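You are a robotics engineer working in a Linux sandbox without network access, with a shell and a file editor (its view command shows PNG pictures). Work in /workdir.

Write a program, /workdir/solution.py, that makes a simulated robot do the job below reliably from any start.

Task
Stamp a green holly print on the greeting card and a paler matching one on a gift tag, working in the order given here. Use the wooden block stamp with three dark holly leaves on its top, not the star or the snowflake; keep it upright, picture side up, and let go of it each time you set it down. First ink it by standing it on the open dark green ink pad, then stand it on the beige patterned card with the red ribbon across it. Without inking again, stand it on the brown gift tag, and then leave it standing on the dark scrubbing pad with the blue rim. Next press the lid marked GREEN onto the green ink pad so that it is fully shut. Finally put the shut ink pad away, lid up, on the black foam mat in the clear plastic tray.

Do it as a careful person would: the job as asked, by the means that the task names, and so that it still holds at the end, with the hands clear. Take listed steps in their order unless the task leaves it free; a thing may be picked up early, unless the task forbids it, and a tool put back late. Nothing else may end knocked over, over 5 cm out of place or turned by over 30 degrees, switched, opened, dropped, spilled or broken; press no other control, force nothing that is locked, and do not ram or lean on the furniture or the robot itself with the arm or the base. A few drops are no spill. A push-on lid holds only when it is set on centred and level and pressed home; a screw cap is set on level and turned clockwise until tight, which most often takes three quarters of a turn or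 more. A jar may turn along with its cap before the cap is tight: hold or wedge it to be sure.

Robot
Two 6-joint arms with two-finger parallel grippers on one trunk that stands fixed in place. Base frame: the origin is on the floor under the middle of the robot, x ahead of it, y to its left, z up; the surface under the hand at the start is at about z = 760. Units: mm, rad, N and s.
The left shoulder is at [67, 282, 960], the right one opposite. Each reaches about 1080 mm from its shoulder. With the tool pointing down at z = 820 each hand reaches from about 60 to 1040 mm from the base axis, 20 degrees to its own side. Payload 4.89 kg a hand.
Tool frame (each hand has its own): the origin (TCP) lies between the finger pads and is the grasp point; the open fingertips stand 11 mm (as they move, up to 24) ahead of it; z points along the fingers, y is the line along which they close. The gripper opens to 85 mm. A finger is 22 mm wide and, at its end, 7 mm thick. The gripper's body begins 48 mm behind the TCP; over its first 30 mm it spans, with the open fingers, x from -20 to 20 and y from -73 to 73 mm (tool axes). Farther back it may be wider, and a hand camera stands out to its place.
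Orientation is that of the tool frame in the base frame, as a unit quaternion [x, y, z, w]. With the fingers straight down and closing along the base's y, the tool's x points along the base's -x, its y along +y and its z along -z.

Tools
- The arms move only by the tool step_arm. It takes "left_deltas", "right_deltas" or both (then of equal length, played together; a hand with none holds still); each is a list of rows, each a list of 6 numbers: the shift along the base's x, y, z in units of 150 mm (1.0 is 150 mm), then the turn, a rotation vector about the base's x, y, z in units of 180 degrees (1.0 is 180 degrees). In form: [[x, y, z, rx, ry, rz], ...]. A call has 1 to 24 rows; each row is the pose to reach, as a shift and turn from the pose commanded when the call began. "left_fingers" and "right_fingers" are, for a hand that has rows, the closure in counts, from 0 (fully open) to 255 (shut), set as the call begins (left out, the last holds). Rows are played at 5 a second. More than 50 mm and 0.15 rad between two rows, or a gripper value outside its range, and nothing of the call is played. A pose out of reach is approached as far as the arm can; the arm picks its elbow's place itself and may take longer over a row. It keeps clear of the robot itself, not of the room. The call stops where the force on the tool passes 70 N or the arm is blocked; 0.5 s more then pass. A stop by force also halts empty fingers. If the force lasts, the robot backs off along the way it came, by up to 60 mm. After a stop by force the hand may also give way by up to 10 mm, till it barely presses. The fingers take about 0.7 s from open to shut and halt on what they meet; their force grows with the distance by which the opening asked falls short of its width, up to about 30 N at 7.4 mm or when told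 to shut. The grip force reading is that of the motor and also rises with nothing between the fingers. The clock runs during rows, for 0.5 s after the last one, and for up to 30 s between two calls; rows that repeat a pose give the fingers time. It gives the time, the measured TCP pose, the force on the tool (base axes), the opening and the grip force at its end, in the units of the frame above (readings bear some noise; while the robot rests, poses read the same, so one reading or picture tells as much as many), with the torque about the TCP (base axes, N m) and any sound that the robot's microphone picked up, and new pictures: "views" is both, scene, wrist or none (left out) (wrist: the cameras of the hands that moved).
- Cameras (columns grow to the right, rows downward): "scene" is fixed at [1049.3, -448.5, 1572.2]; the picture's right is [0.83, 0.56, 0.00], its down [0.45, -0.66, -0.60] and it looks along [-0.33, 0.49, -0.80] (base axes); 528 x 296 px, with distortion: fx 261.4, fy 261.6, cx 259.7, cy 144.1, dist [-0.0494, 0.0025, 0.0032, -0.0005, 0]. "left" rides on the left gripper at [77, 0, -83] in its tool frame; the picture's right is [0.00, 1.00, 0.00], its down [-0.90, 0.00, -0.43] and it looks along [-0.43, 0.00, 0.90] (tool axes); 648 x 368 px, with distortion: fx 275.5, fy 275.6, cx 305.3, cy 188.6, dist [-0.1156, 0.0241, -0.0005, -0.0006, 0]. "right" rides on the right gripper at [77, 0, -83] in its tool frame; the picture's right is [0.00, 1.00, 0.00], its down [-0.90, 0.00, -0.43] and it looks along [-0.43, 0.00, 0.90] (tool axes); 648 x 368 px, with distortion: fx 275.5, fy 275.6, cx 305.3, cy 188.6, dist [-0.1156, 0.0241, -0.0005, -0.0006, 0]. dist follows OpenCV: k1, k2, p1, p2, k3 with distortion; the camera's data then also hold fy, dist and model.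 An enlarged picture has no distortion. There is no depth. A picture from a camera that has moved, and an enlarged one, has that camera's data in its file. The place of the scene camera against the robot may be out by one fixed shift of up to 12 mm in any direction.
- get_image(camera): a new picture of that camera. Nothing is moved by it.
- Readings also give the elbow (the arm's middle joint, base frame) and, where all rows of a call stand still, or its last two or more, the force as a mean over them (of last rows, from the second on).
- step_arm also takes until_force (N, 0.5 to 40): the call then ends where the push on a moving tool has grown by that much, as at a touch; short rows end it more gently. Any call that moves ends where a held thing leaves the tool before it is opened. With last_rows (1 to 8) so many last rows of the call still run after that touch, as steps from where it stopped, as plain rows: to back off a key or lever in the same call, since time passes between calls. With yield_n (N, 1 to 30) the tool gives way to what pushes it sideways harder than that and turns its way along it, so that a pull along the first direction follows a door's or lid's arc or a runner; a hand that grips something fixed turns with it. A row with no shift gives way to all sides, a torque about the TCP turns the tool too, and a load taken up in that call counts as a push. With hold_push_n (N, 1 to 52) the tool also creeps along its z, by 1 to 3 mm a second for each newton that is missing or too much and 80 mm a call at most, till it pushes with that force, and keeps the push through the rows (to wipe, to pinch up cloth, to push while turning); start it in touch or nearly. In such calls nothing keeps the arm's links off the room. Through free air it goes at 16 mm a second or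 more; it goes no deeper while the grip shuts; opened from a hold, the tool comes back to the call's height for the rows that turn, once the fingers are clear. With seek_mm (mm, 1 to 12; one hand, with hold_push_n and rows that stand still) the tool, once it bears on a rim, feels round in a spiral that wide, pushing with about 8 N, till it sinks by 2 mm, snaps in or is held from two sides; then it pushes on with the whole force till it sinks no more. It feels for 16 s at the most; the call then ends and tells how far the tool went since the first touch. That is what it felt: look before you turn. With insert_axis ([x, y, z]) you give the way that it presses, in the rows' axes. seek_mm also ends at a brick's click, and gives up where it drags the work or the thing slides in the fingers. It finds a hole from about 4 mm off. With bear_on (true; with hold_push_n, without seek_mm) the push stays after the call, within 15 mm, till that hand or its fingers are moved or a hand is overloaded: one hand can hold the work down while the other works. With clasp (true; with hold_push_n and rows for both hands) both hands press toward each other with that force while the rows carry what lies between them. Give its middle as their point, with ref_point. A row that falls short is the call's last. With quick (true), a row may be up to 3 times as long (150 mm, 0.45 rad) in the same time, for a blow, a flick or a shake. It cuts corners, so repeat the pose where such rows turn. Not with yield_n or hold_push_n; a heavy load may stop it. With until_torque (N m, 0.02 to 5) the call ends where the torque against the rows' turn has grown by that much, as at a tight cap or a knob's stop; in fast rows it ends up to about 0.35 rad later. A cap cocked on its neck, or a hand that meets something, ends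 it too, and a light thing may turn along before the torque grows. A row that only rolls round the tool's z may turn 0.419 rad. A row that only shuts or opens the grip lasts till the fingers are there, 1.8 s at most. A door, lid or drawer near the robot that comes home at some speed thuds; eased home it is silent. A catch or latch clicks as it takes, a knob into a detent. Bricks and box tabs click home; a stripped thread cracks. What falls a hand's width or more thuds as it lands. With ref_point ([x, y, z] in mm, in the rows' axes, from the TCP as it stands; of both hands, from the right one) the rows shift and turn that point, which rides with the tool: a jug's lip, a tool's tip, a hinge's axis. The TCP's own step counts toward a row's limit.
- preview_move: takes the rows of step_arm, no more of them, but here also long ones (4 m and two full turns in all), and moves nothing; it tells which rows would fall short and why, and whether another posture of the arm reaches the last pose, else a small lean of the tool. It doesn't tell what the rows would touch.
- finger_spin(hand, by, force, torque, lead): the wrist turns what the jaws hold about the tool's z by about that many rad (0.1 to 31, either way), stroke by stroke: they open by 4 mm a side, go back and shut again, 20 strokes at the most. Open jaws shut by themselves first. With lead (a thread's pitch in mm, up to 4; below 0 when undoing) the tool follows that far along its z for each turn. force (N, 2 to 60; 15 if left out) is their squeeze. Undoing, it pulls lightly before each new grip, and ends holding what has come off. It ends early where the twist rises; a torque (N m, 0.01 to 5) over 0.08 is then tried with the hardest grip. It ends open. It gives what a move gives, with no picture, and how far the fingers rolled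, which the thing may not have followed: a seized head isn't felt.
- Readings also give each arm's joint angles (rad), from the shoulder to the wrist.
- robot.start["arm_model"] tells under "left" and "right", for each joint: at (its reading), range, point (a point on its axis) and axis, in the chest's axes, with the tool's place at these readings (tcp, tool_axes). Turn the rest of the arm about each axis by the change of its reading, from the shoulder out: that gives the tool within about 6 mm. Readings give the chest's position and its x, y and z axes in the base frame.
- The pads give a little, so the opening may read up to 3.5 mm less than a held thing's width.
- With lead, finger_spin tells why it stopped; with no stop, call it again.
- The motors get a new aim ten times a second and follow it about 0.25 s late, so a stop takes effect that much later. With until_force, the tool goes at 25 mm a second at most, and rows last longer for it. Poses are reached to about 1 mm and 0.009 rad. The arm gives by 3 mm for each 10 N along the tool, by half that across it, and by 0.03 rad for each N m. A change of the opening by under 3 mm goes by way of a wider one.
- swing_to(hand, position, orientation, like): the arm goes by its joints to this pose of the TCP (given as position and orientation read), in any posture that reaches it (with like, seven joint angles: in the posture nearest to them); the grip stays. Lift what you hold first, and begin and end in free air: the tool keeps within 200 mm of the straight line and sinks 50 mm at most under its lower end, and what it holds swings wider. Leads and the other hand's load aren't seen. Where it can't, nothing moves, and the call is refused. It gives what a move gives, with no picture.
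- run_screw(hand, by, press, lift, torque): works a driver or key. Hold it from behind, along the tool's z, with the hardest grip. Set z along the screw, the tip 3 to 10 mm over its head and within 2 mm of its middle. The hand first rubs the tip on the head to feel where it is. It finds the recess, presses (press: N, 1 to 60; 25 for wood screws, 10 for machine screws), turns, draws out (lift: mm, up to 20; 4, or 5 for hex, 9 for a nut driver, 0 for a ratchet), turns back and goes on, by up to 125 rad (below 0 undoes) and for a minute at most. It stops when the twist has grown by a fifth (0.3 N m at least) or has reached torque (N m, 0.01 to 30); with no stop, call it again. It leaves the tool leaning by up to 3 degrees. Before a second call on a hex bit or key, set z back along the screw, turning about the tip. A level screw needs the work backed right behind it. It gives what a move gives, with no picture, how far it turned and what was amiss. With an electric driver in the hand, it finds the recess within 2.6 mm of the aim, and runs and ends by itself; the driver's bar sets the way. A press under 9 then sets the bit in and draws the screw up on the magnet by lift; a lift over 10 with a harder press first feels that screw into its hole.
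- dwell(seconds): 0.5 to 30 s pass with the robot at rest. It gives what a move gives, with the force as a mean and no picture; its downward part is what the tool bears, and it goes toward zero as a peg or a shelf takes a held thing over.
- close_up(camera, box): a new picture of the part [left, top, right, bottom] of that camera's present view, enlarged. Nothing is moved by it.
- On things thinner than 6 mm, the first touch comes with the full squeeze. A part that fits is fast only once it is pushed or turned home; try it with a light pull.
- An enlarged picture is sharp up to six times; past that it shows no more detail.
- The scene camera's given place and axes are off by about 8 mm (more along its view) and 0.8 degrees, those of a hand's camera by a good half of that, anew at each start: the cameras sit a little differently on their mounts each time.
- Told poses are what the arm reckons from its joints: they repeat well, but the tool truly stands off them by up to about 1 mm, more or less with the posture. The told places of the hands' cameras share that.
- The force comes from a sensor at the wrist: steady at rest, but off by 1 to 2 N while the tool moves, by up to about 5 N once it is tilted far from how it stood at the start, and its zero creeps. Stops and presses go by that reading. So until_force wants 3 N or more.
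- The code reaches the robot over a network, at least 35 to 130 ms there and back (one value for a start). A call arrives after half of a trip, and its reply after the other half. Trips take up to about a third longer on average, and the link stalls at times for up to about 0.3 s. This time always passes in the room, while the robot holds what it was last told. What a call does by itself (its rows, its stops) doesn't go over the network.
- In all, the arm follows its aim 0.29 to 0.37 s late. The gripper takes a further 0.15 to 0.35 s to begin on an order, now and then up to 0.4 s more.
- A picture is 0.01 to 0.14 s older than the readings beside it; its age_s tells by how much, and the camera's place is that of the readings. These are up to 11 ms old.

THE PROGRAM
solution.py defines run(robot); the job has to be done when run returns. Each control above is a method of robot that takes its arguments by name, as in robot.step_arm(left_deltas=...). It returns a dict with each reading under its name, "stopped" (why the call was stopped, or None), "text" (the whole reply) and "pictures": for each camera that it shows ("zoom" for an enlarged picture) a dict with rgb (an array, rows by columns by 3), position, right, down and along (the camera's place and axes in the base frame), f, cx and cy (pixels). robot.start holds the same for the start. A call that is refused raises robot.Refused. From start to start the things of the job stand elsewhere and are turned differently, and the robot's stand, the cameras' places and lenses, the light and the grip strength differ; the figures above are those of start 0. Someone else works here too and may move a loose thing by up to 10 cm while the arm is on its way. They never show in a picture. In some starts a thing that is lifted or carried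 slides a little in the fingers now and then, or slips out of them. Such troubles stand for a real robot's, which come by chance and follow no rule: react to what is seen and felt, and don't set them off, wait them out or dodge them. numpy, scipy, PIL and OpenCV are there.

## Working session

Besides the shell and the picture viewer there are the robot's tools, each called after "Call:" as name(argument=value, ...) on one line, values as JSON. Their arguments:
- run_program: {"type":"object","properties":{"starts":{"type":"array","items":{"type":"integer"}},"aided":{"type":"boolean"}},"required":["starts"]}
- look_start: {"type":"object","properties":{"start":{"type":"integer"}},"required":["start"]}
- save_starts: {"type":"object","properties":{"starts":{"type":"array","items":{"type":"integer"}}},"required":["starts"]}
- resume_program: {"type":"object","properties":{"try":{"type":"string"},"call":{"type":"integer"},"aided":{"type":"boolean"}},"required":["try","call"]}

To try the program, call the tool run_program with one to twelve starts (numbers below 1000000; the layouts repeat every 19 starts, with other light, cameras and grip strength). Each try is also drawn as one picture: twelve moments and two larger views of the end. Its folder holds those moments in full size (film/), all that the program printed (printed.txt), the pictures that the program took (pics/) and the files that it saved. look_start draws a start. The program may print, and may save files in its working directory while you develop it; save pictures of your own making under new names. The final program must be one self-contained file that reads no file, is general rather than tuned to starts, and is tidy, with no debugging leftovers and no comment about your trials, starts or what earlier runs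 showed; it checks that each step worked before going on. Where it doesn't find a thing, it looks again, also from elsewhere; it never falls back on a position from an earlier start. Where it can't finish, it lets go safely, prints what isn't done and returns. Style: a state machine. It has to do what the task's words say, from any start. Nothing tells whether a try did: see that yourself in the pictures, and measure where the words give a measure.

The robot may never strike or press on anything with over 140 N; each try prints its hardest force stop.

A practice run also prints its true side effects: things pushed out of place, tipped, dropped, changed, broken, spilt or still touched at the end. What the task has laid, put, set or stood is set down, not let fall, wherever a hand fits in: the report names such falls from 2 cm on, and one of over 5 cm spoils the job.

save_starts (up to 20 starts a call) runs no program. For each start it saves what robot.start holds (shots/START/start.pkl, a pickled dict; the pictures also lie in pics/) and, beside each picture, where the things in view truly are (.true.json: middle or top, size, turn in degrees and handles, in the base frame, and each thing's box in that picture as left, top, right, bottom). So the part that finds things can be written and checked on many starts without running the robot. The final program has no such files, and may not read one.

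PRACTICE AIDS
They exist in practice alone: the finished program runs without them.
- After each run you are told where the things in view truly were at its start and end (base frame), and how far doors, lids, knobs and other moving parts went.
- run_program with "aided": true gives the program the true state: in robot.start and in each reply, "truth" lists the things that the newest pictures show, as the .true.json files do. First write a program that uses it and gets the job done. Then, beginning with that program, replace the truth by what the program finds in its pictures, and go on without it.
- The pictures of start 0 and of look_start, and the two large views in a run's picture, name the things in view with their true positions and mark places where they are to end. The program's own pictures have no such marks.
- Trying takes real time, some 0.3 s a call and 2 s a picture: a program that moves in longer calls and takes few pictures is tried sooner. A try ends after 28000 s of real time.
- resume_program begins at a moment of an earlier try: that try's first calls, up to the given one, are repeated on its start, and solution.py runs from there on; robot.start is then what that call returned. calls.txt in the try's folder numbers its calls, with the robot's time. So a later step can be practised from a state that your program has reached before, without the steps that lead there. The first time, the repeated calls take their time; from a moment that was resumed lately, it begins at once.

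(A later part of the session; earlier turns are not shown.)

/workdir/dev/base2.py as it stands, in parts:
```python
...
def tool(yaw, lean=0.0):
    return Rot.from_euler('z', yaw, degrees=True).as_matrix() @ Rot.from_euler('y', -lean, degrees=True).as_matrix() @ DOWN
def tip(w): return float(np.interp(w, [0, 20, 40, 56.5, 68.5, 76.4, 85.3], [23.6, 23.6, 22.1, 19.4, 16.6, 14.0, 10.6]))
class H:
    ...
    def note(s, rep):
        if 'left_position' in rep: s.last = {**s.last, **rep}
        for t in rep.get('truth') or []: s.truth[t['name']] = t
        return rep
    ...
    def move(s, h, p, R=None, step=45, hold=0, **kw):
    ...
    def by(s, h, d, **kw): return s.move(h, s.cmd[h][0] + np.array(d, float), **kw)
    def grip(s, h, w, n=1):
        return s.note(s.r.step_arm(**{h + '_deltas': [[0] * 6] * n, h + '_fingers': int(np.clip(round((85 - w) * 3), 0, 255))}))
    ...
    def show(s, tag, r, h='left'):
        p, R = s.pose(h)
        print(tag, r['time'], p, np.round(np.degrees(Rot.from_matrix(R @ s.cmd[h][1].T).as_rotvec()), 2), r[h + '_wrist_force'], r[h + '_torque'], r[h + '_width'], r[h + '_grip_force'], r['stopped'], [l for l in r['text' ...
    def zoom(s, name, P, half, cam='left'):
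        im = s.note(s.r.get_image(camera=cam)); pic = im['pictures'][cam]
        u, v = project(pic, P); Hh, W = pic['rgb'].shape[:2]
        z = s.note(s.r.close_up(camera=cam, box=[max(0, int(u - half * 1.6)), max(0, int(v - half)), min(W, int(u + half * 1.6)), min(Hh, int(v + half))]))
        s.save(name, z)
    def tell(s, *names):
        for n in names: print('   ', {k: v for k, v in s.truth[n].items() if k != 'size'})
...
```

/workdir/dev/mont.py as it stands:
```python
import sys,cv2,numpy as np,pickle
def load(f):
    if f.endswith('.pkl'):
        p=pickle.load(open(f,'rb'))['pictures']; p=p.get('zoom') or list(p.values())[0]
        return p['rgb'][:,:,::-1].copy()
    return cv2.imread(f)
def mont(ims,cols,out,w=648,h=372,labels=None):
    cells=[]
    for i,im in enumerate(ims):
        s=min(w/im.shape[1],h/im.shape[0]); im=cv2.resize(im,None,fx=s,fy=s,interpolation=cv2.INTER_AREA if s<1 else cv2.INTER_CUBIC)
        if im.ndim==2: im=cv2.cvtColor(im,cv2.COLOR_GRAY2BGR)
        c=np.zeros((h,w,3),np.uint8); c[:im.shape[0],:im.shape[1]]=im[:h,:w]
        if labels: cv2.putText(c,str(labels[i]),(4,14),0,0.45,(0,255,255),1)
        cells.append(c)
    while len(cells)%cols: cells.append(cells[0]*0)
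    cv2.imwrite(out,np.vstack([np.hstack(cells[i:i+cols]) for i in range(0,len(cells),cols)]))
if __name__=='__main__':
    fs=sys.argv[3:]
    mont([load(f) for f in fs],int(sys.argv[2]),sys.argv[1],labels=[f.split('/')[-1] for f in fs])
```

```bash
cd /workdir; R=$(ls -d runs/* | tail -1); cat $R/printed.txt | cut -c1-400; python3 dev/mont.py view/m.png 3 $R/{padgrip,padfree,lidgrip,lidhover,lidhover2,lidon,lidon2,lifted,shut}.pkl; cat $R/calls.txt | tr '\n' ';'
```

```text
down 6.3 [942.8 232.8 778.4] [-0.08  0.14  0.18] [0.1, -0.6, -0.2] [0.07, 0.03, 0.02] 85.3 0.1 None []
grip 8.4 [942.8 232.8 778.6] [-0.08  0.14  0.18] [-0.1, -0.6, 0.0] [0.06, 0.01, 0.01] 68.0 28.5 None []
up 10.0 [943.1 233.  813.1] [-0.08  0.14  0.18] [-0.2, -0.6, -0.5] [0.06, -0.03, -0.01] 68.0 28.9 None []
carry 13.2 [519.7 170.6 813. ] [-0.15 -0.21  0.08] [0.4, -0.5, -0.8] [0.07, 0.07, 0.0] 68.0 28.7 None []
set 16.1 [520.5 170.4 778.8] [-0.11  0.02  0.08] [-0.1, -1.0, 0.4] [0.13, 0.01, 0.02] 68.0 28.8 stopped in row 5 (left hand): the force on the tool changed by as much as was asked; the commanded pose now lies on the row's line, as far along as the tool got []
open 17.5 [520.5 170.4 778.8] [-0.11  0.02  0.08] [-0.2, -0.9, 0.0] [0.12, -0.01, 0.02] 84.8 0.0 None []
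    {'name': 'green ink pad', 'centre': [520.0, 170.0, 768.0], 'yaw': -20.0, 'tilt': 0, 'foot_top_z': [760.0, 775.0]}
down 23.1 [800.2 210.2 779.3] [-0.08 -0.08 -0.16] [0.2, -0.3, 0.4] [0.03, 0.02, 0.01] 84.8 0.0 None []
grip 25.2 [800.2 210.1 779.5] [-0.08 -0.08 -0.16] [0.1, 0.0, 0.7] [0.02, 0.02, 0.0] 68.0 28.6 None []
up 26.7 [800.2 210.1 814.9] [-0.08 -0.08 -0.16] [0.6, -0.3, -0.6] [0.03, 0.1, -0.01] 68.0 28.4 None []
carry 29.2 [519.6 170.6 815.4] [ 0.11 -0.02 -0.04] [1.0, -1.0, -0.2] [0.15, 0.16, 0.0] 68.0 28.5 None []
    {'name': 'green ink pad', 'centre': [520.0, 170.0, 768.0], 'yaw': -20.0, 'tilt': 0, 'foot_top_z': [760.0, 775.0]}
    {'name': 'green ink pad lid', 'centre': [519.0, 170.0, 802.0], 'yaw': -20.0, 'tilt': 0, 'foot_top_z': [796.0, 808.0]}
lower 31.9 [519.7 170.3 797.2] [ 0.13  0.09 -0.15] [0.4, -0.1, -0.1] [-0.01, 0.06, 0.01] 68.0 28.5 None []
lower 33.4 [519.7 170.3 796.3] [ 0.13  0.09 -0.15] [0.2, 0.2, 0.0] [-0.04, 0.04, 0.02] 68.0 28.3 None []
lower 34.9 [519.7 170.3 794.3] [ 0.13  0.09 -0.15] [0.4, 0.3, -0.2] [-0.04, 0.06, 0.01] 68.0 28.9 None []
lower 36.4 [519.8 170.2 793.4] [ 0.13  0.09 -0.15] [0.1, 0.3, -0.4] [-0.04, 0.02, 0.01] 68.0 28.7 None []
lower 37.8 [519.7 170.1 791.5] [ 0.13  0.09 -0.15] [0.5, -0.2, -0.5] [0.01, 0.08, 0.01] 68.0 28.7 None []
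lower 39.3 [519.9 170.3 790.6] [ 0.13  0.09 -0.15] [0.6, -0.3, -0.1] [0.04, 0.11, 0.01] 68.0 28.8 None []
lower 40.8 [519.8 170.2 788.5] [ 0.13  0.09 -0.15] [0.2, 0.0, -0.1] [0.01, 0.04, 0.01] 68.0 29.0 None []
lower 42.4 [520.  170.2 788.2] [ 0.11 -0.02 -0.15] [-0.2, 0.0, 2.3] [0.03, -0.02, 0.01] 68.0 28.9 None []
    {'name': 'green ink pad', 'centre': [520.0, 170.0, 768.0], 'yaw': -20.0, 'tilt': 0, 'foot_top_z': [760.0, 775.0]}
    {'name': 'green ink pad lid', 'centre': [520.0, 170.0, 775.0], 'yaw': -20.0, 'tilt': 0, 'foot_top_z': [768.0, 781.0]}
lower 43.8 [520.2 170.1 788.1] [ 0.11 -0.02 -0.15] [-0.7, 0.3, 4.6] [0.0, -0.03, 0.01] 68.0 28.5 None []
lower 45.0 [520.5 170.3 787.9] [ 0.11 -0.02 -0.15] [-0.7, 0.5, 7.2] [-0.02, 0.01, 0.01] 68.0 28.5 None []
lower 46.3 [520.9 170.2 787.8] [ 0.23 -0.04 -0.15] [-1.1, 1.1, 9.5] [-0.07, 0.06, 0.01] 68.0 28.8 None []
lower 47.6 [520.8 170.1 787.8] [ 0.09 -0.13 -0.04] [0.3, 0.7, 11.8] [-0.01, 0.11, 0.02] 68.0 28.9 None []
lower 48.8 [520.8 170.  786.9] [ 0.09 -0.13 -0.04] [-0.4, 1.3, 13.0] [0.02, 0.1, 0.01] 68.0 28.9 None ['heard: snap']
lower 50.1 [520.8 169.9 786.9] [ 0.09 -0.13 -0.04] [-0.3, 0.7, 14.8] [0.05, 0.1, 0.01] 68.0 28.5 None []
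lower 51.4 [520.9 169.8 786.8] [ 0.09 -0.13 -0.04] [-0.7, 1.0, 17.7] [0.04, 0.13, 0.01] 68.0 29.0 None []
lower 52.6 [521.  169.7 786.8] [ 0.09 -0.13 -0.04] [-1.3, 1.2, 20.2] [0.06, 0.15, 0.01] 68.0 28.9 None []
    {'name': 'green ink pad', 'centre': [521.0, 169.0, 768.0], 'yaw': -20.0, 'tilt': 0, 'foot_top_z': [760.0, 775.0]}
    {'name': 'green ink pad lid', 'centre': [521.0, 169.0, 773.0], 'yaw': -20.0, 'tilt': 0, 'foot_top_z': [767.0, 779.0]}
up 54.2 [520.1 169.8 798.6] [ 0.13  0.09 -0.04] [-0.1, -0.9, -1.4] [0.11, 0.01, 0.01] 68.0 28.5 None []
    {'name': 'green ink pad', 'centre': [520.0, 169.0, 779.0], 'yaw': -20.0, 'tilt': 0, 'foot_top_z': [772.0, 787.0]}
    {'name': 'green ink pad lid', 'centre': [520.0, 169.0, 785.0], 'yaw': -20.0, 'tilt': 0, 'foot_top_z': [779.0, 791.0]}
set 56.7 [520.8 169.7 787.1] [ 0.11 -0.02 -0.04] [0.4, -0.6, 0.2] [0.11, -0.02, 0.02] 68.0 28.2 stopped in row 9 (left hand): the force on the tool changed by as much as was asked; the commanded pose now lies on the row's line, as far along as the tool got []
open 58.2 [520.8 169.7 787.1] [ 0.11 -0.02 -0.04] [0.5, -0.8, 0.0] [0.1, 0.07, 0.02] 85.3 0.0 None []
    {'name': 'green ink pad', 'centre': [520.0, 169.0, 768.0], 'yaw': -20.0, 'tilt': 0, 'foot_top_z': [760.0, 775.0]}
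    {'name': 'green ink pad lid', 'centre': [520.0, 169.0, 773.0], 'yaw': -20.0, 'tilt': 0, 'foot_top_z': [767.0, 779.0]}
1 3.8 s step_arm;2 6.3 s step_arm;3 8.4 s step_arm;4 8.4 s get_image;5 8.5 s close_up;6 10.0 s step_arm;7 13.2 s step_arm;8 14.5 s step_arm;9 16.1 s step_arm;10 16.2 s get_image;11 16.2 s close_up;12 17.5 s step_arm;13 18.6 s step_arm;14 18.7 s get_image;15 18.7 s close_up;16 21.2 s step_arm;17 23.1 s step_arm;18 25.2 s step_arm;19 25.2 s get_image;20 25.3 s close_up;21 26.7 s step_arm;22 29.2 s step_arm;23 29.2 s get_image;24 29.3 s close_up;25 30.4 s step_arm;26 30.4 s get_image;27 30.5 s close_up;28 31.9 s step_arm;29 33.4 s step_arm;30 34.9 s step_arm;31 36.4 s step_arm;32 37.8 s step_arm;33 39.3 s step_arm;34 40.8 s step_arm;35 42.4 s step_arm;36 42.4 s get_image;37 42.5 s close_up;38 43.8 s step_arm;39 45.0 s step_arm;40 46.3 s step_arm;41 47.6 s step_arm;42 48.8 s step_arm;43 50.1 s step_arm;44 51.4 s step_arm;45 52.6 s step_arm;46 52.7 s get_image;47 52.8 s close_up;48 54.2 s step_arm;49 54.3 s get_image;50 54.3 s close_up;51 56.7 s step_arm;52 58.2 s step_arm;53 59.2 s step_arm;54 59.3 s get_image;55 59.3 s close_up;
```

View /workdir/view/m.png

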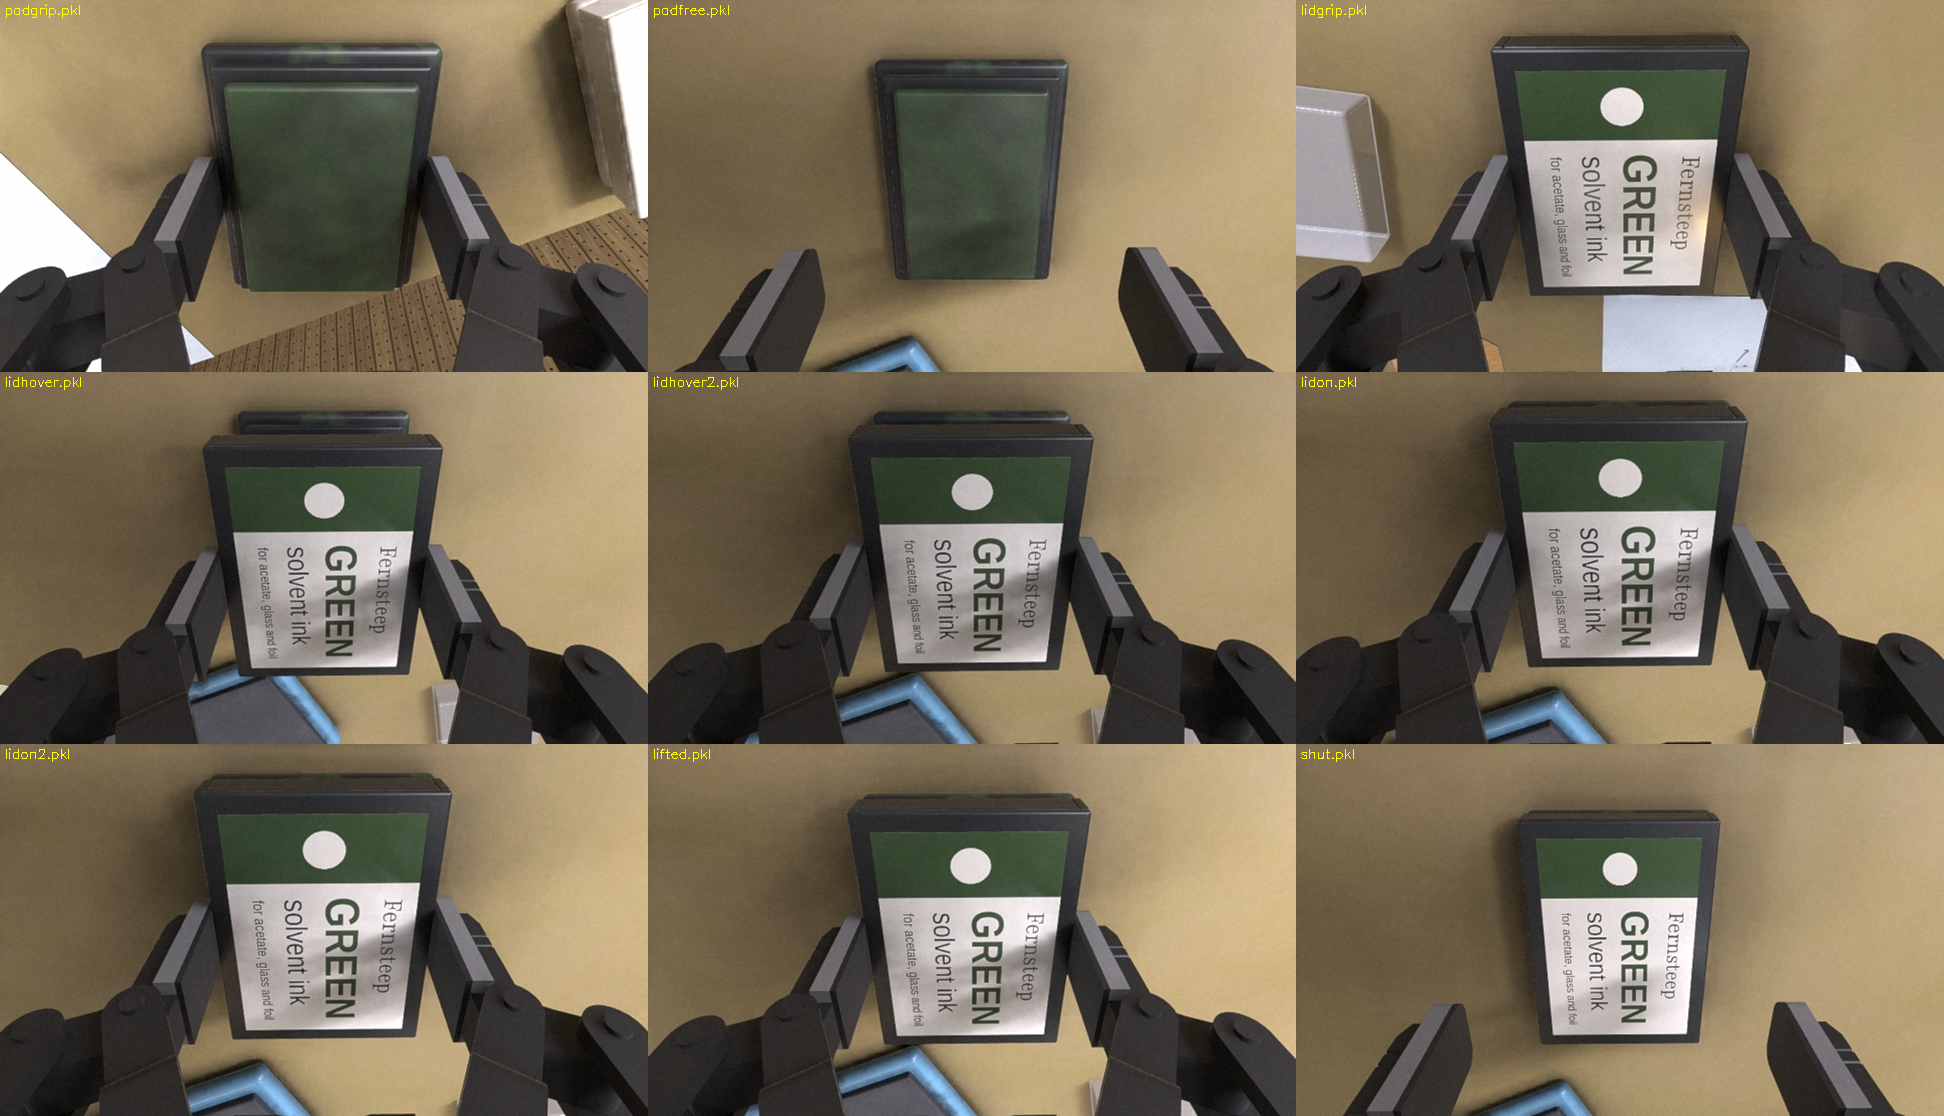

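```bash
cd /workdir; cat dev/base2.py > solution.py; cat >> solution.py <<'EOF'
def run(robot):
    h = H(robot); L = 'left'
    R = tool(-20)
    for dx, dy, da in [(0,0,0),(1,0,0),(-1,0,0),(0,1,0),(0,-1,0),(0,0,1),(0,0,-1.5),(2,0,0),(-2,0,0),(0,2,0),(0,-2,0),(0,0,3),(3,0,0),(-3,0,0),(0,3,0),(5,0,0),(0,5,0)]:
        P = np.array(h.truth['green ink pad']['centre'], float); yaw = h.truth['green ink pad']['yaw']
        P = P + Rot.from_euler('z', yaw, degrees=True).apply([dx, dy, 0])
        h.move(L, [P[0], P[1], 800], tool(yaw + da))
        r = h.move(L, [P[0], P[1], 780], step=2, until_force=4)
        h.show(f'{dx} {dy} {da} {np.round(P[:2],1)}', r)
        h.note(robot.get_image(camera='left')); h.tell('green ink pad', 'green ink pad lid')
        h.move(L, [P[0], P[1], 800], step=5)
EOF
```

```text
(no output)
```

Call:
resume_program(try="005_start6", call=25, aided=true)

```text
start 6: the program ran to its end; ended at 101 s after 68 calls; force stops 0; side effects: green pad/cap is still touched; picture: runs/006_start6/film.png
truly, at the start (base frame, mm): holly stamp middle [794.0, 319.0, 772.0], turned 42.0 degrees; green ink pad middle [943.0, 233.0, 768.0], turned -29.0 degrees; acetate card front middle [895.0, -32.0, 761.0], turned -137.0 degrees; kraft gift tag middle [720.0, 80.0, 760.0], turned 0.0 degrees; stamp scrubbing pad middle [641.0, 53.0, 767.0], turned 96.0 degrees; black foam stamping mat middle [855.0, -235.0, 770.0], turned -103.0 degrees; cream gift tag middle [585.0, -90.0, 760.0], turned 7.0 degrees; scalloped stamp block middle [430.0, -100.0, 772.0], turned -90.0 degrees; felt ink blender middle [582.0, 400.0, 793.0], turned -90.0 degrees; pearl sticker sheet middle [749.0, -108.0, 760.0], turned -100.0 degrees;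 gem sticker sheet middle [735.0, -38.0, 760.0], turned -72.0 degrees; star stamp middle [450.0, 300.0, 772.0], turned -90.0 degrees; gold border sticker middle [753.0, -34.0, 761.0], turned -72.0 degrees; white card blank middle [603.0, -335.0, 760.0], turned 1.0 degrees; snowflake stamp middle [450.0, 400.0, 772.0], turned -90.0 degrees; square stamp block middle [690.0, 215.0, 766.0], turned -99.0 degrees
truly, at the end (base frame, mm): holly stamp middle [794.0, 319.0, 772.0], turned 42.0 degrees; green ink pad middle [521.0, 170.0, 768.0], turned -20.0 degrees; acetate card front middle [895.0, -32.0, 761.0], turned -137.0 degrees; kraft gift tag middle [720.0, 80.0, 760.0], turned 0.0 degrees; stamp scrubbing pad middle [641.0, 53.0, 767.0], turned 96.0 degrees; black foam stamping mat middle [855.0, -235.0, 770.0], turned -103.0 degrees; green ink pad lid middle [523.0, 174.0, 786.0], turned -20.0 degrees; star stamp middle [450.0, 300.0, 772.0], turned -90.0 degrees; square stamp block middle [690.0, 215.0, 766.0], turned -99.0 degrees; felt ink blender middle [582.0, 400.0, 793.0], turned -90.0 degrees; cream gift tag middle [585.0, -90.0, 760.0], turned 7.0 degrees; snowflake stamp middle [450.0, 400.0, 772.0], turned -90.0 degrees; scalloped stamp block middle [430.0, -100.0, 772.0], turned -90.0 degrees; gem sticker sheet middle [735.0, -38.0, 760.0], turned -72.0 degrees; pearl sticker sheet middle [749.0, -108.0, 760.0], turned -100.0 degrees; gold border sticker middle [753.0, -34.0, 761.0], turned -72.0 degrees
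truly, parts that move: stamping platform lid turns from 0 (shut) to 115 (open) degrees: -0.2 at the start, -0.2 to -0.2 on the way, -0.2 at the end
5, 0.8] [0.08, 0.14, 0.01] 68.0 28.8 stopped in row 7 (left hand): the force on the tool changed by as much as was asked; the commanded pose now lies on the row's line, as far along as the tool got []
    {'name': 'green ink pad', 'centre': [521.0, 170.0, 768.0], 'yaw': -20.0, 'tilt': 0, 'foot_top_z': [760.0, 775.0]}
    {'name': 'green ink pad lid', 'centre': [524.0, 168.0, 777.0], 'yaw': -20.0, 'tilt': 0, 'foot_top_z': [771.0, 783.0]}
-3 0 0 [518.2 171. ] 88.7 [518.9 170.9 790.3] [ 0.03 -0.47  0.19] [0.4, -0.2, 1.4] [0.03, 0.03, 0.0] 68.0 28.4 stopped in row 7 (left hand): the force on the tool changed by as much as was asked; the commanded pose now lies on the row's line, as far along as the tool got []
    {'name': 'green ink pad', 'centre': [521.0, 170.0, 768.0], 'yaw': -20.0, 'tilt': 0, 'foot_top_z': [760.0, 776.0]}
    {'name': 'green ink pad lid', 'centre': [519.0, 171.0, 777.0], 'yaw': -20.0, 'tilt': 0, 'foot_top_z': [770.0, 783.0]}
0 3 0 [522.  172.8] 92.6 [521.6 172.6 790.8] [-0.04 -0.23  0.3 ] [-0.1, -0.3, 1.2] [0.0, 0.03, 0.02] 68.0 28.8 stopped in row 7 (left hand): the force on the tool changed by as much as was asked; the commanded pose now lies on the row's line, as far along as the tool got []
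    {'name': 'green ink pad', 'centre': [521.0, 170.0, 768.0], 'yaw': -20.0, 'tilt': 0, 'foot_top_z': [760.0, 776.0]}
    {'name': 'green ink pad lid', 'centre': [522.0, 172.0, 777.0], 'yaw': -20.0, 'tilt': 0, 'foot_top_z': [771.0, 783.0]}
5 0 0 [525.7 168.3] 96.0 [525.7 168.  795.6] [-0.06 -0.34  0.19] [0.4, -0.9, 1.4] [0.12, 0.06, 0.02] 68.0 28.5 stopped in row 4 (left hand): the force on the tool changed by as much as was asked; the commanded pose now lies on the row's line, as far along as the tool got []
    {'name': 'green ink pad', 'centre': [521.0, 170.0, 768.0], 'yaw': -20.0, 'tilt': 0, 'foot_top_z': [760.0, 776.0]}
    {'name': 'green ink pad lid', 'centre': [526.0, 168.0, 782.0], 'yaw': -20.0, 'tilt': 0, 'foot_top_z': [775.0, 788.0]}
0 5 0 [522.7 174.7] 99.9 [522.8 174.2 790.5] [-0.13 -0.09  0.19] [1.4, -0.4, 0.6] [0.01, 0.2, 0.03] 68.0 28.4 stopped in row 7 (left hand): the force on the tool changed by as much as was asked; the commanded pose now lies on the row's line, as far along as the tool got []
    {'name': 'green ink pad', 'centre': [521.0, 170.0, 768.0], 'yaw': -20.0, 'tilt': 0, 'foot_top_z': [760.0, 776.0]}
    {'name': 'green ink pad lid', 'centre': [523.0, 174.0, 777.0], 'yaw': -20.0, 'tilt': 0, 'foot_top_z': [771.0, 783.0]}
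```

```bash
cd /workdir; R=$(ls -d runs/* | tail -1); cat $R/printed.txt | sed 's/stopped in row.*got//' | cut -c1-200
```

```text
0 0 0 [520. 170.] 33.4 [520.9 170.4 788.3] [ 0.13  0.09 -0.15] [0.1, 0.2, 0.7] [-0.04, 0.01, 0.0] 68.0 28.9  []
    {'name': 'green ink pad', 'centre': [520.0, 170.0, 768.0], 'yaw': -20.0, 'tilt': 0, 'foot_top_z': [760.0, 775.0]}
    {'name': 'green ink pad lid', 'centre': [521.0, 170.0, 775.0], 'yaw': -20.0, 'tilt': 0, 'foot_top_z': [768.0, 781.0]}
1 0 0 [520.9 169.7] 37.9 [521.3 169.2 788.1] [ 0.11 -0.02 -0.15] [0.6, -1.1, 0.9] [0.14, 0.06, 0.0] 68.0 28.8  []
    {'name': 'green ink pad', 'centre': [521.0, 169.0, 768.0], 'yaw': -20.0, 'tilt': 0, 'foot_top_z': [760.0, 775.0]}
    {'name': 'green ink pad lid', 'centre': [521.0, 169.0, 775.0], 'yaw': -20.0, 'tilt': 0, 'foot_top_z': [768.0, 781.0]}
-1 0 0 [520.1 169.3] 42.4 [520.4 169.2 788.2] [ 0.13  0.09 -0.15] [0.1, -0.1, 0.5] [0.0, -0.03, 0.01] 68.0 28.5  []
    {'name': 'green ink pad', 'centre': [520.0, 169.0, 768.0], 'yaw': -20.0, 'tilt': 0, 'foot_top_z': [760.0, 775.0]}
    {'name': 'green ink pad lid', 'centre': [520.0, 169.0, 775.0], 'yaw': -20.0, 'tilt': 0, 'foot_top_z': [768.0, 781.0]}
0 1 0 [520.3 169.9] 46.7 [520.8 170.  788.3] [ 0.13  0.09 -0.15] [0.5, 0.0, 0.6] [-0.02, 0.06, 0.01] 68.0 28.6  []
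    {'name': 'green ink pad', 'centre': [521.0, 170.0, 768.0], 'yaw': -20.0, 'tilt': 0, 'foot_top_z': [760.0, 775.0]}
    {'name': 'green ink pad lid', 'centre': [521.0, 170.0, 775.0], 'yaw': -20.0, 'tilt': 0, 'foot_top_z': [768.0, 781.0]}
0 -1 0 [520.7 169.1] 51.1 [521.2 169.1 788.3] [ 0.13  0.09 -0.15] [1.1, -0.2, 0.4] [0.03, 0.14, 0.01] 68.0 28.4  []
    {'name': 'green ink pad', 'centre': [521.0, 169.0, 768.0], 'yaw': -20.0, 'tilt': 0, 'foot_top_z': [760.0, 775.0]}
    {'name': 'green ink pad lid', 'centre': [521.0, 169.0, 775.0], 'yaw': -20.0, 'tilt': 0, 'foot_top_z': [768.0, 781.0]}
0 0 1 [521. 169.] 55.5 [521.3 169.3 788.3] [0.13 0.09 0.11] [0.8, -0.4, 0.1] [0.02, 0.12, 0.01] 68.0 29.0  []
    {'name': 'green ink pad', 'centre': [521.0, 169.0, 768.0], 'yaw': -20.0, 'tilt': 0, 'foot_top_z': [760.0, 775.0]}
    {'name': 'green ink pad lid', 'centre': [521.0, 169.0, 775.0], 'yaw': -19.0, 'tilt': 0, 'foot_top_z': [768.0, 781.0]}
0 0 -1.5 [521. 169.] 59.8 [521.6 168.9 788.3] [0.13 0.09 0.41] [0.4, -0.5, 0.4] [0.05, 0.04, 0.01] 68.0 28.4  []
    {'name': 'green ink pad', 'centre': [521.0, 169.0, 768.0], 'yaw': -20.0, 'tilt': 0, 'foot_top_z': [760.0, 775.0]}
    {'name': 'green ink pad lid', 'centre': [522.0, 169.0, 775.0], 'yaw': -21.0, 'tilt': 0, 'foot_top_z': [768.0, 781.0]}
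2 0 0 [522.9 168.3] 64.0 [523.4 168.1 790.5] [ 0.13  0.09 -0.15] [0.7, -0.8, 0.2] [0.11, 0.09, 0.01] 68.0 28.8  []
    {'name': 'green ink pad', 'centre': [521.0, 169.0, 768.0], 'yaw': -20.0, 'tilt': 0, 'foot_top_z': [760.0, 776.0]}
    {'name': 'green ink pad lid', 'centre': [523.0, 168.0, 777.0], 'yaw': -20.0, 'tilt': 0, 'foot_top_z': [771.0, 783.0]}
-2 0 0 [519.1 169.7] 68.1 [520.  169.5 790.2] [ 0.09 -0.13 -0.04] [0.2, -0.7, -0.1] [0.09, 0.05, 0.0] 68.0 28.9  []
    {'name': 'green ink pad', 'centre': [520.0, 169.0, 768.0], 'yaw': -20.0, 'tilt': 0, 'foot_top_z': [760.0, 775.0]}
    {'name': 'green ink pad lid', 'centre': [520.0, 169.0, 777.0], 'yaw': -20.0, 'tilt': 0, 'foot_top_z': [770.0, 783.0]}
0 2 0 [520.7 170.9] 72.4 [520.7 170.8 788.2] [ 0.09 -0.13 -0.04] [0.3, -0.3, 1.8] [0.02, 0.1, 0.01] 68.0 28.5  []
    {'name': 'green ink pad', 'centre': [521.0, 170.0, 768.0], 'yaw': -20.0, 'tilt': 0, 'foot_top_z': [760.0, 775.0]}
    {'name': 'green ink pad lid', 'centre': [521.0, 170.0, 775.0], 'yaw': -20.0, 'tilt': 0, 'foot_top_z': [768.0, 781.0]}
0 -2 0 [520.3 168.1] 76.7 [520.8 167.8 790.6] [ 0.11 -0.02 -0.04] [0.5, -0.8, 1.5] [0.15, 0.09, 0.0] 68.0 28.4  []
    {'name': 'green ink pad', 'centre': [521.0, 170.0, 768.0], 'yaw': -20.0, 'tilt': 0, 'foot_top_z': [760.0, 776.0]}
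    {'name': 'green ink pad lid', 'centre': [521.0, 167.0, 777.0], 'yaw': -20.0, 'tilt': 0, 'foot_top_z': [771.0, 783.0]}
0 0 3 [521. 170.] 80.7 [521.3 169.8 790.8] [ 0.11 -0.02  0.09] [0.9, -0.5, 0.7] [0.07, 0.14, 0.01] 68.0 29.2  []
    {'name': 'green ink pad', 'centre': [521.0, 170.0, 768.0], 'yaw': -20.0, 'tilt': 0, 'foot_top_z': [760.0, 776.0]}
    {'name': 'green ink pad lid', 'centre': [521.0, 169.0, 777.0], 'yaw': -17.0, 'tilt': 0, 'foot_top_z': [771.0, 783.0]}
3 0 0 [523.8 169. ] 84.7 [524.4 168.3 790.7] [ 0.11 -0.02  0.19] [1.0, -0.5, 0.8] [0.08, 0.14, 0.01] 68.0 28.8  []
    {'name': 'green ink pad', 'centre': [521.0, 170.0, 768.0], 'yaw': -20.0, 'tilt': 0, 'foot_top_z': [760.0, 775.0]}
    {'name': 'green ink pad lid', 'centre': [524.0, 168.0, 777.0], 'yaw': -20.0, 'tilt': 0, 'foot_top_z': [771.0, 783.0]}
-3 0 0 [518.2 171. ] 88.7 [518.9 170.9 790.3] [ 0.03 -0.47  0.19] [0.4, -0.2, 1.4] [0.03, 0.03, 0.0] 68.0 28.4  []
    {'name': 'green ink pad', 'centre': [521.0, 170.0, 768.0], 'yaw': -20.0, 'tilt': 0, 'foot_top_z': [760.0, 776.0]}
    {'name': 'green ink pad lid', 'centre': [519.0, 171.0, 777.0], 'yaw': -20.0, 'tilt': 0, 'foot_top_z': [770.0, 783.0]}
0 3 0 [522.  172.8] 92.6 [521.6 172.6 790.8] [-0.04 -0.23  0.3 ] [-0.1, -0.3, 1.2] [0.0, 0.03, 0.02] 68.0 28.8  []
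    {'name': 'green ink pad', 'centre': [521.0, 170.0, 768.0], 'yaw': -20.0, 'tilt': 0, 'foot_top_z': [760.0, 776.0]}
    {'name': 'green ink pad lid', 'centre': [522.0, 172.0, 777.0], 'yaw': -20.0, 'tilt': 0, 'foot_top_z': [771.0, 783.0]}
5 0 0 [525.7 168.3] 96.0 [525.7 168.  795.6] [-0.06 -0.34  0.19] [0.4, -0.9, 1.4] [0.12, 0.06, 0.02] 68.0 28.5  []
    {'name': 'green ink pad', 'centre': [521.0, 170.0, 768.0], 'yaw': -20.0, 'tilt': 0, 'foot_top_z': [760.0, 776.0]}
    {'name': 'green ink pad lid', 'centre': [526.0, 168.0, 782.0], 'yaw': -20.0, 'tilt': 0, 'foot_top_z': [775.0, 788.0]}
0 5 0 [522.7 174.7] 99.9 [522.8 174.2 790.5] [-0.13 -0.09  0.19] [1.4, -0.4, 0.6] [0.01, 0.2, 0.03] 68.0 28.4  []
    {'name': 'green ink pad', 'centre': [521.0, 170.0, 768.0], 'yaw': -20.0, 'tilt': 0, 'foot_top_z': [760.0, 776.0]}
    {'name': 'green ink pad lid', 'centre': [523.0, 174.0, 777.0], 'yaw': -20.0, 'tilt': 0, 'foot_top_z': [771.0, 783.0]}
```

```bash
cd /workdir; cat dev/base2.py > solution.py; cat >> solution.py <<'EOF'
def run(robot):
    h = H(robot); L = 'left'
    def C(n): return np.array(h.truth[n]['centre'], float)
    def look(): h.note(robot.get_image(camera='left'))
    def low(lean, w=40): return tip(w) * np.cos(np.radians(lean)) + 11 * abs(np.sin(np.radians(lean)))
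    def leg(name, top, lean, want, press):
        look()
        S = C('holly stamp'); y = h.truth['holly stamp']['yaw']
        y = (y - want + 45) % 90 - 45 + want
        foot = S[2] - 12
        R = tool(y, lean)
        z = foot + 7 + low(lean)
        off = -R[:, 2] * 12; off[2] = 0
        h.grip(L, 58)
        h.move(L, np.r_[S[:2], z + 35] + off, R)
        h.zoom(name[:5] + '_a', S, 100)
        h.show('down', h.move(L, np.r_[S[:2], z] + off, step=10))
        h.show('grip', h.grip(L, 0))
        h.by(L, [0, 0, 795 - foot], step=10)
        T = C(name); R2 = tool(want, lean); off = -R2[:, 2] * 12; off[2] = 0
        h.show('carry', h.move(L, np.r_[T[:2], z - foot + 795] + off, R2, step=35))
        h.zoom(name[:5] + '_b', T, 110)
        h.move(L, np.r_[T[:2], z - foot + top + 5] + off, step=10)
        h.show('set', h.by(L, [0, 0, -12], step=2, until_force=4))
        if press: h.show('press', h.by(L, [0, 0, -press], step=1, hold=3)); h.by(L, [0, 0, press])
        h.show('open', h.grip(L, 58)); h.by(L, [0, 0, 35])
        h.zoom(name[:5] + '_c', T, 110); h.tell('holly stamp', name)
    leg('green ink pad', 775.5, 10, -7, 0)
    leg('acetate card front', 761, 25, -15, 0)
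    leg('kraft gift tag', 760.4, 25, -15, 0)
    leg('stamp scrubbing pad', 775, 0, -15, 0)
    h.grip(L, 85)
    h.move(L, [740, 89, 850], tool(0)); h.zoom('tagprint', C('kraft gift tag'), 60)
    h.move(L, [850, -10, 870], tool(-20, 10)); h.zoom('cardprint', C('acetate card front'), 70)
    P = C('green ink pad')
    h.move(L, [900, 214, 850], tool(-45)); 
    h.show('over', h.move(L, [P[0], P[1], 810], tool(-90)))
    h.show('down', h.move(L, [P[0], P[1], 778.3], step=10))
    h.show('grip', h.grip(L, 0)); h.show('up', h.by(L, [0, 0, 30], step=10))
    h.show('carry', h.move(L, [520, 130, 813], tool(0), step=35))
    h.move(L, [520, 130, 784], step=10)
    h.show('set', h.move(L, [520, 130, 770], step=2, until_force=4))
    h.show('open', h.grip(L, 85)); h.by(L, [0, 0, 50])
    h.move(L, [850, 210, 830], tool(-90))
    h.show('down', h.move(L, [850, 210, 779.8], step=10))
    h.show('grip', h.grip(L, 0))
    h.show('up', h.by(L, [0, 0, 35], step=10))
    h.show('carry', h.move(L, [520, 130, 815], tool(0), step=35))
    h.move(L, [520, 130, 797], step=10)
    h.show('set', h.move(L, [520, 130, 780], step=2, until_force=4))
    h.show('press', h.move(L, [520, 130, 778], step=1, hold=3))
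    h.move(L, [520, 130, 786.8])
    h.show('open', h.grip(L, 85)); h.by(L, [0, 0, 80]); look(); h.tell('green ink pad', 'green ink pad lid')
    h.move(L, [520, 400, 1000])
    Rr = 'right'
    h.move(Rr, [520, 130, 860], tool(0)); h.move(Rr, [520, 130, 780.5], step=15)
    h.show('grip', h.grip(Rr, 0), Rr); h.by(Rr, [0, 0, 48], step=10)
    M = C('black foam stamping mat')
    h.show('carry', h.move(Rr, [M[0], M[1], 828.5], tool(-13), step=35), Rr)
    h.zoom('tray_a', M, 130, Rr)
    h.move(Rr, [M[0], M[1], 803], step=8)
    h.show('set', h.move(Rr, [M[0], M[1], 785], step=2, until_force=4), Rr)
    h.show('open', h.grip(Rr, 74), Rr); h.zoom('tray_b', M, 130, Rr); h.by(Rr, [0, 0, 40], step=10)
    h.zoom('tray_c', M, 130, Rr); h.tell('green ink pad', 'green ink pad lid', 'clear plastic tray')
    h.move(Rr, [600, -300, 1000])
EOF
```

```text
(no output)
```

Call:
run_program(starts=[0], aided=true)

```text
start 0: the program ran to its end; ended at 124 s after 114 calls; force stops 0; side effects: none; picture: runs/007_start0/film.png
truly, at the start (base frame, mm): holly stamp middle [638.0, 332.0, 772.0], turned -83.0 degrees; green ink pad middle [955.0, 214.0, 768.0], turned -90.0 degrees; acetate card front middle [945.0, -32.0, 761.0], turned -137.0 degrees; kraft gift tag middle [755.0, 89.0, 760.0], turned -88.0 degrees; stamp scrubbing pad middle [651.0, 35.0, 767.0], turned 100.0 degrees; black foam stamping mat middle [905.0, -235.0, 770.0], turned -103.0 degrees; star stamp middle [500.0, 300.0, 772.0], turned -90.0 degrees; felt ink blender middle [632.0, 400.0, 793.0], turned -90.0 degrees; snowflake stamp middle [500.0, 400.0, 772.0], turned -90.0 degrees; white card blank middle [653.0, -335.0, 760.0], turned 1.0 degrees; eraser middle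 [630.0, 490.0, 766.0], turned -70.0 degrees; cream gift tag middle [635.0, -90.0, 760.0], turned 7.0 degrees; scalloped stamp block middle [480.0, -100.0, 772.0], turned -90.0 degrees; square stamp block middle [740.0, 215.0, 766.0], turned -99.0 degrees; stamping platform lid middle [780.0, 440.0, 780.0], turned to -0.2 degrees (shut 0.0, open 115.0); greeting cling stamp middle [775.0, 440.0, 775.0], turned -90.0 degrees
truly, at the end (base frame, mm): holly stamp middle [650.0, 35.0, 787.0], turned -105.0 degrees; green ink pad middle [906.0, -235.0, 784.0], turned -12.0 degrees; acetate card front middle [945.0, -31.0, 761.0], turned -137.0 degrees; kraft gift tag middle [756.0, 90.0, 760.0], turned -88.0 degrees; stamp scrubbing pad middle [651.0, 35.0, 767.0], turned 100.0 degrees; black foam stamping mat middle [905.0, -235.0, 770.0], turned -103.0 degrees; snowflake stamp middle [500.0, 400.0, 772.0], turned -90.0 degrees; felt ink blender middle [632.0, 402.0, 793.0], turned -90.0 degrees; white card blank middle [653.0, -335.0, 760.0], turned 1.0 degrees; star stamp middle [500.0, 300.0, 772.0], turned -90.0 degrees; eraser middle [630.0, 490.0, 766.0], turned -70.0 degrees; black fine liner middle [743.0, -449.0, 766.0], turned -177.0 degrees; cream gift tag middle [635.0, -90.0, 760.0], turned 7.0 degrees; scalloped stamp block middle [480.0, -100.0, 772.0], turned -90.0 degrees; red fine liner middle [780.0, -453.0, 766.0], turned -175.0 degrees; stamp cleaner pump middle [760.0, -575.0, 897.0], slid to -0.0 (shut 0.0, open 6.0)
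truly, parts that move: stamping platform lid turns from 0 (shut) to 115 (open) degrees: -0.2 at the start, -0.2 to -0.2 on the way, -0.2 at the end; seal press lever turns from 24 (shut) to 0 (open) degrees: 24 at the start, 24 to 24 on the way, 24 at the end; stamp cleaner pump slides from 0 (shut) to 6 (open) mm: -0 at the start, -0 to -0 on the way, -0 at the end
1] [0.4, 0.1, -0.2] [0.01, 0.06, -0.01] 68.0 30.0 None []
set 78.3 [519.7 130.5 779.5] [ 0.   -0.11  0.  ] [0.0, -0.2, 1.1] [0.01, 0.03, 0.0] 68.0 29.5 stopped in row 5 (left hand): the force on the tool changed by as much as was asked; the commanded pose now lies on the row's line, as far along as the tool got []
open 79.6 [519.7 130.5 779.4] [ 0.   -0.11  0.  ] [-0.5, -0.1, 0.3] [0.03, -0.06, -0.01] 84.7 0.1 None []
down 85.5 [849.7 210.1 779.6] [ 0.16 -0.    0.16] [-0.2, 0.1, 0.3] [0.0, -0.02, 0.0] 84.7 0.1 None []
grip 87.3 [849.7 210.1 779.6] [0.08 0.08 0.16] [-0.2, 0.0, 0.6] [0.0, -0.02, 0.0] 68.0 29.6 None []
up 88.7 [849.4 210.3 814.7] [ 0.16 -0.    0.16] [0.0, -0.3, -0.5] [0.06, 0.0, -0.03] 68.0 29.8 None []
carry 91.8 [519.2 130.1 815.2] [-0.23 -0.11  0.11] [0.4, 0.0, 0.1] [0.01, 0.06, -0.01] 68.0 29.0 None []
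set 94.7 [519.9 130.3 788. ] [-0.23 -0.11  0.  ] [0.0, 0.0, 1.1] [0.01, 0.0, -0.01] 68.0 29.3 stopped in row 7 (left hand): the force on the tool changed by as much as was asked; the commanded pose now lies on the row's line, as far along as the tool got []
press 98.0 [520.2 129.9 786.5] [-0.11 -0.11  0.  ] [-4.6, 1.8, 23.0] [0.12, 0.16, -0.01] 68.0 29.9 None ['heard: snap']
open 100.1 [520.3 129.9 786.7] [-0.11 -0.11  0.  ] [-0.4, -0.1, 0.3] [0.02, -0.04, -0.01] 85.1 0.0 None []
    {'name': 'green ink pad', 'centre': [521.0, 130.0, 768.0], 'yaw': 0.0, 'tilt': 0, 'foot_top_z': [760.0, 775.0]}
    {'name': 'green ink pad lid', 'centre': [521.0, 130.0, 773.0], 'yaw': 0.0, 'tilt': 0, 'foot_top_z': [767.0, 779.0]}
grip 109.7 [519.7 130.4 780.9] [0. 0. 0.] [-0.2, 0.1, -0.4] [-0.03, -0.04, 0.02] 68.0 29.9 None []
carry 115.2 [ 904.8 -234.8  828.6] [-0.35 -0.07  0.26] [0.0, 0.4, -0.9] [-0.07, 0.0, -0.01] 68.0 29.4 None []
set 118.6 [ 905.3 -234.6  796.2] [-0.01 -0.11  0.26] [0.3, 0.1, -0.1] [0.01, 0.02, 0.0] 68.0 29.9 stopped in row 7 (right hand): the force on the tool changed by as much as was asked; the commanded pose now lies on the row's line, as far along as the tool got []
open 120.0 [ 905.2 -234.6  796.3] [-0.01 -0.11  0.26] [0.3, -0.1, 0.4] [-0.02, -0.03, 0.0] 73.7 0.1 None []
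    {'name': 'green ink pad', 'centre': [906.0, -235.0, 784.0], 'yaw': -12.0, 'tilt': 0, 'foot_top_z': [776.0, 791.0]}
    {'name': 'green ink pad lid', 'centre': [906.0, -235.0, 789.0], 'yaw': -13.0, 'tilt': 0, 'foot_top_z': [783.0, 795.0]}
    {'name': 'clear plastic tray', 'centre': [920.0, -238.0, 775.0], 'yaw': -104.0, 'tilt': 0, 'foot_top_z': [760.0, 791.0]}
```

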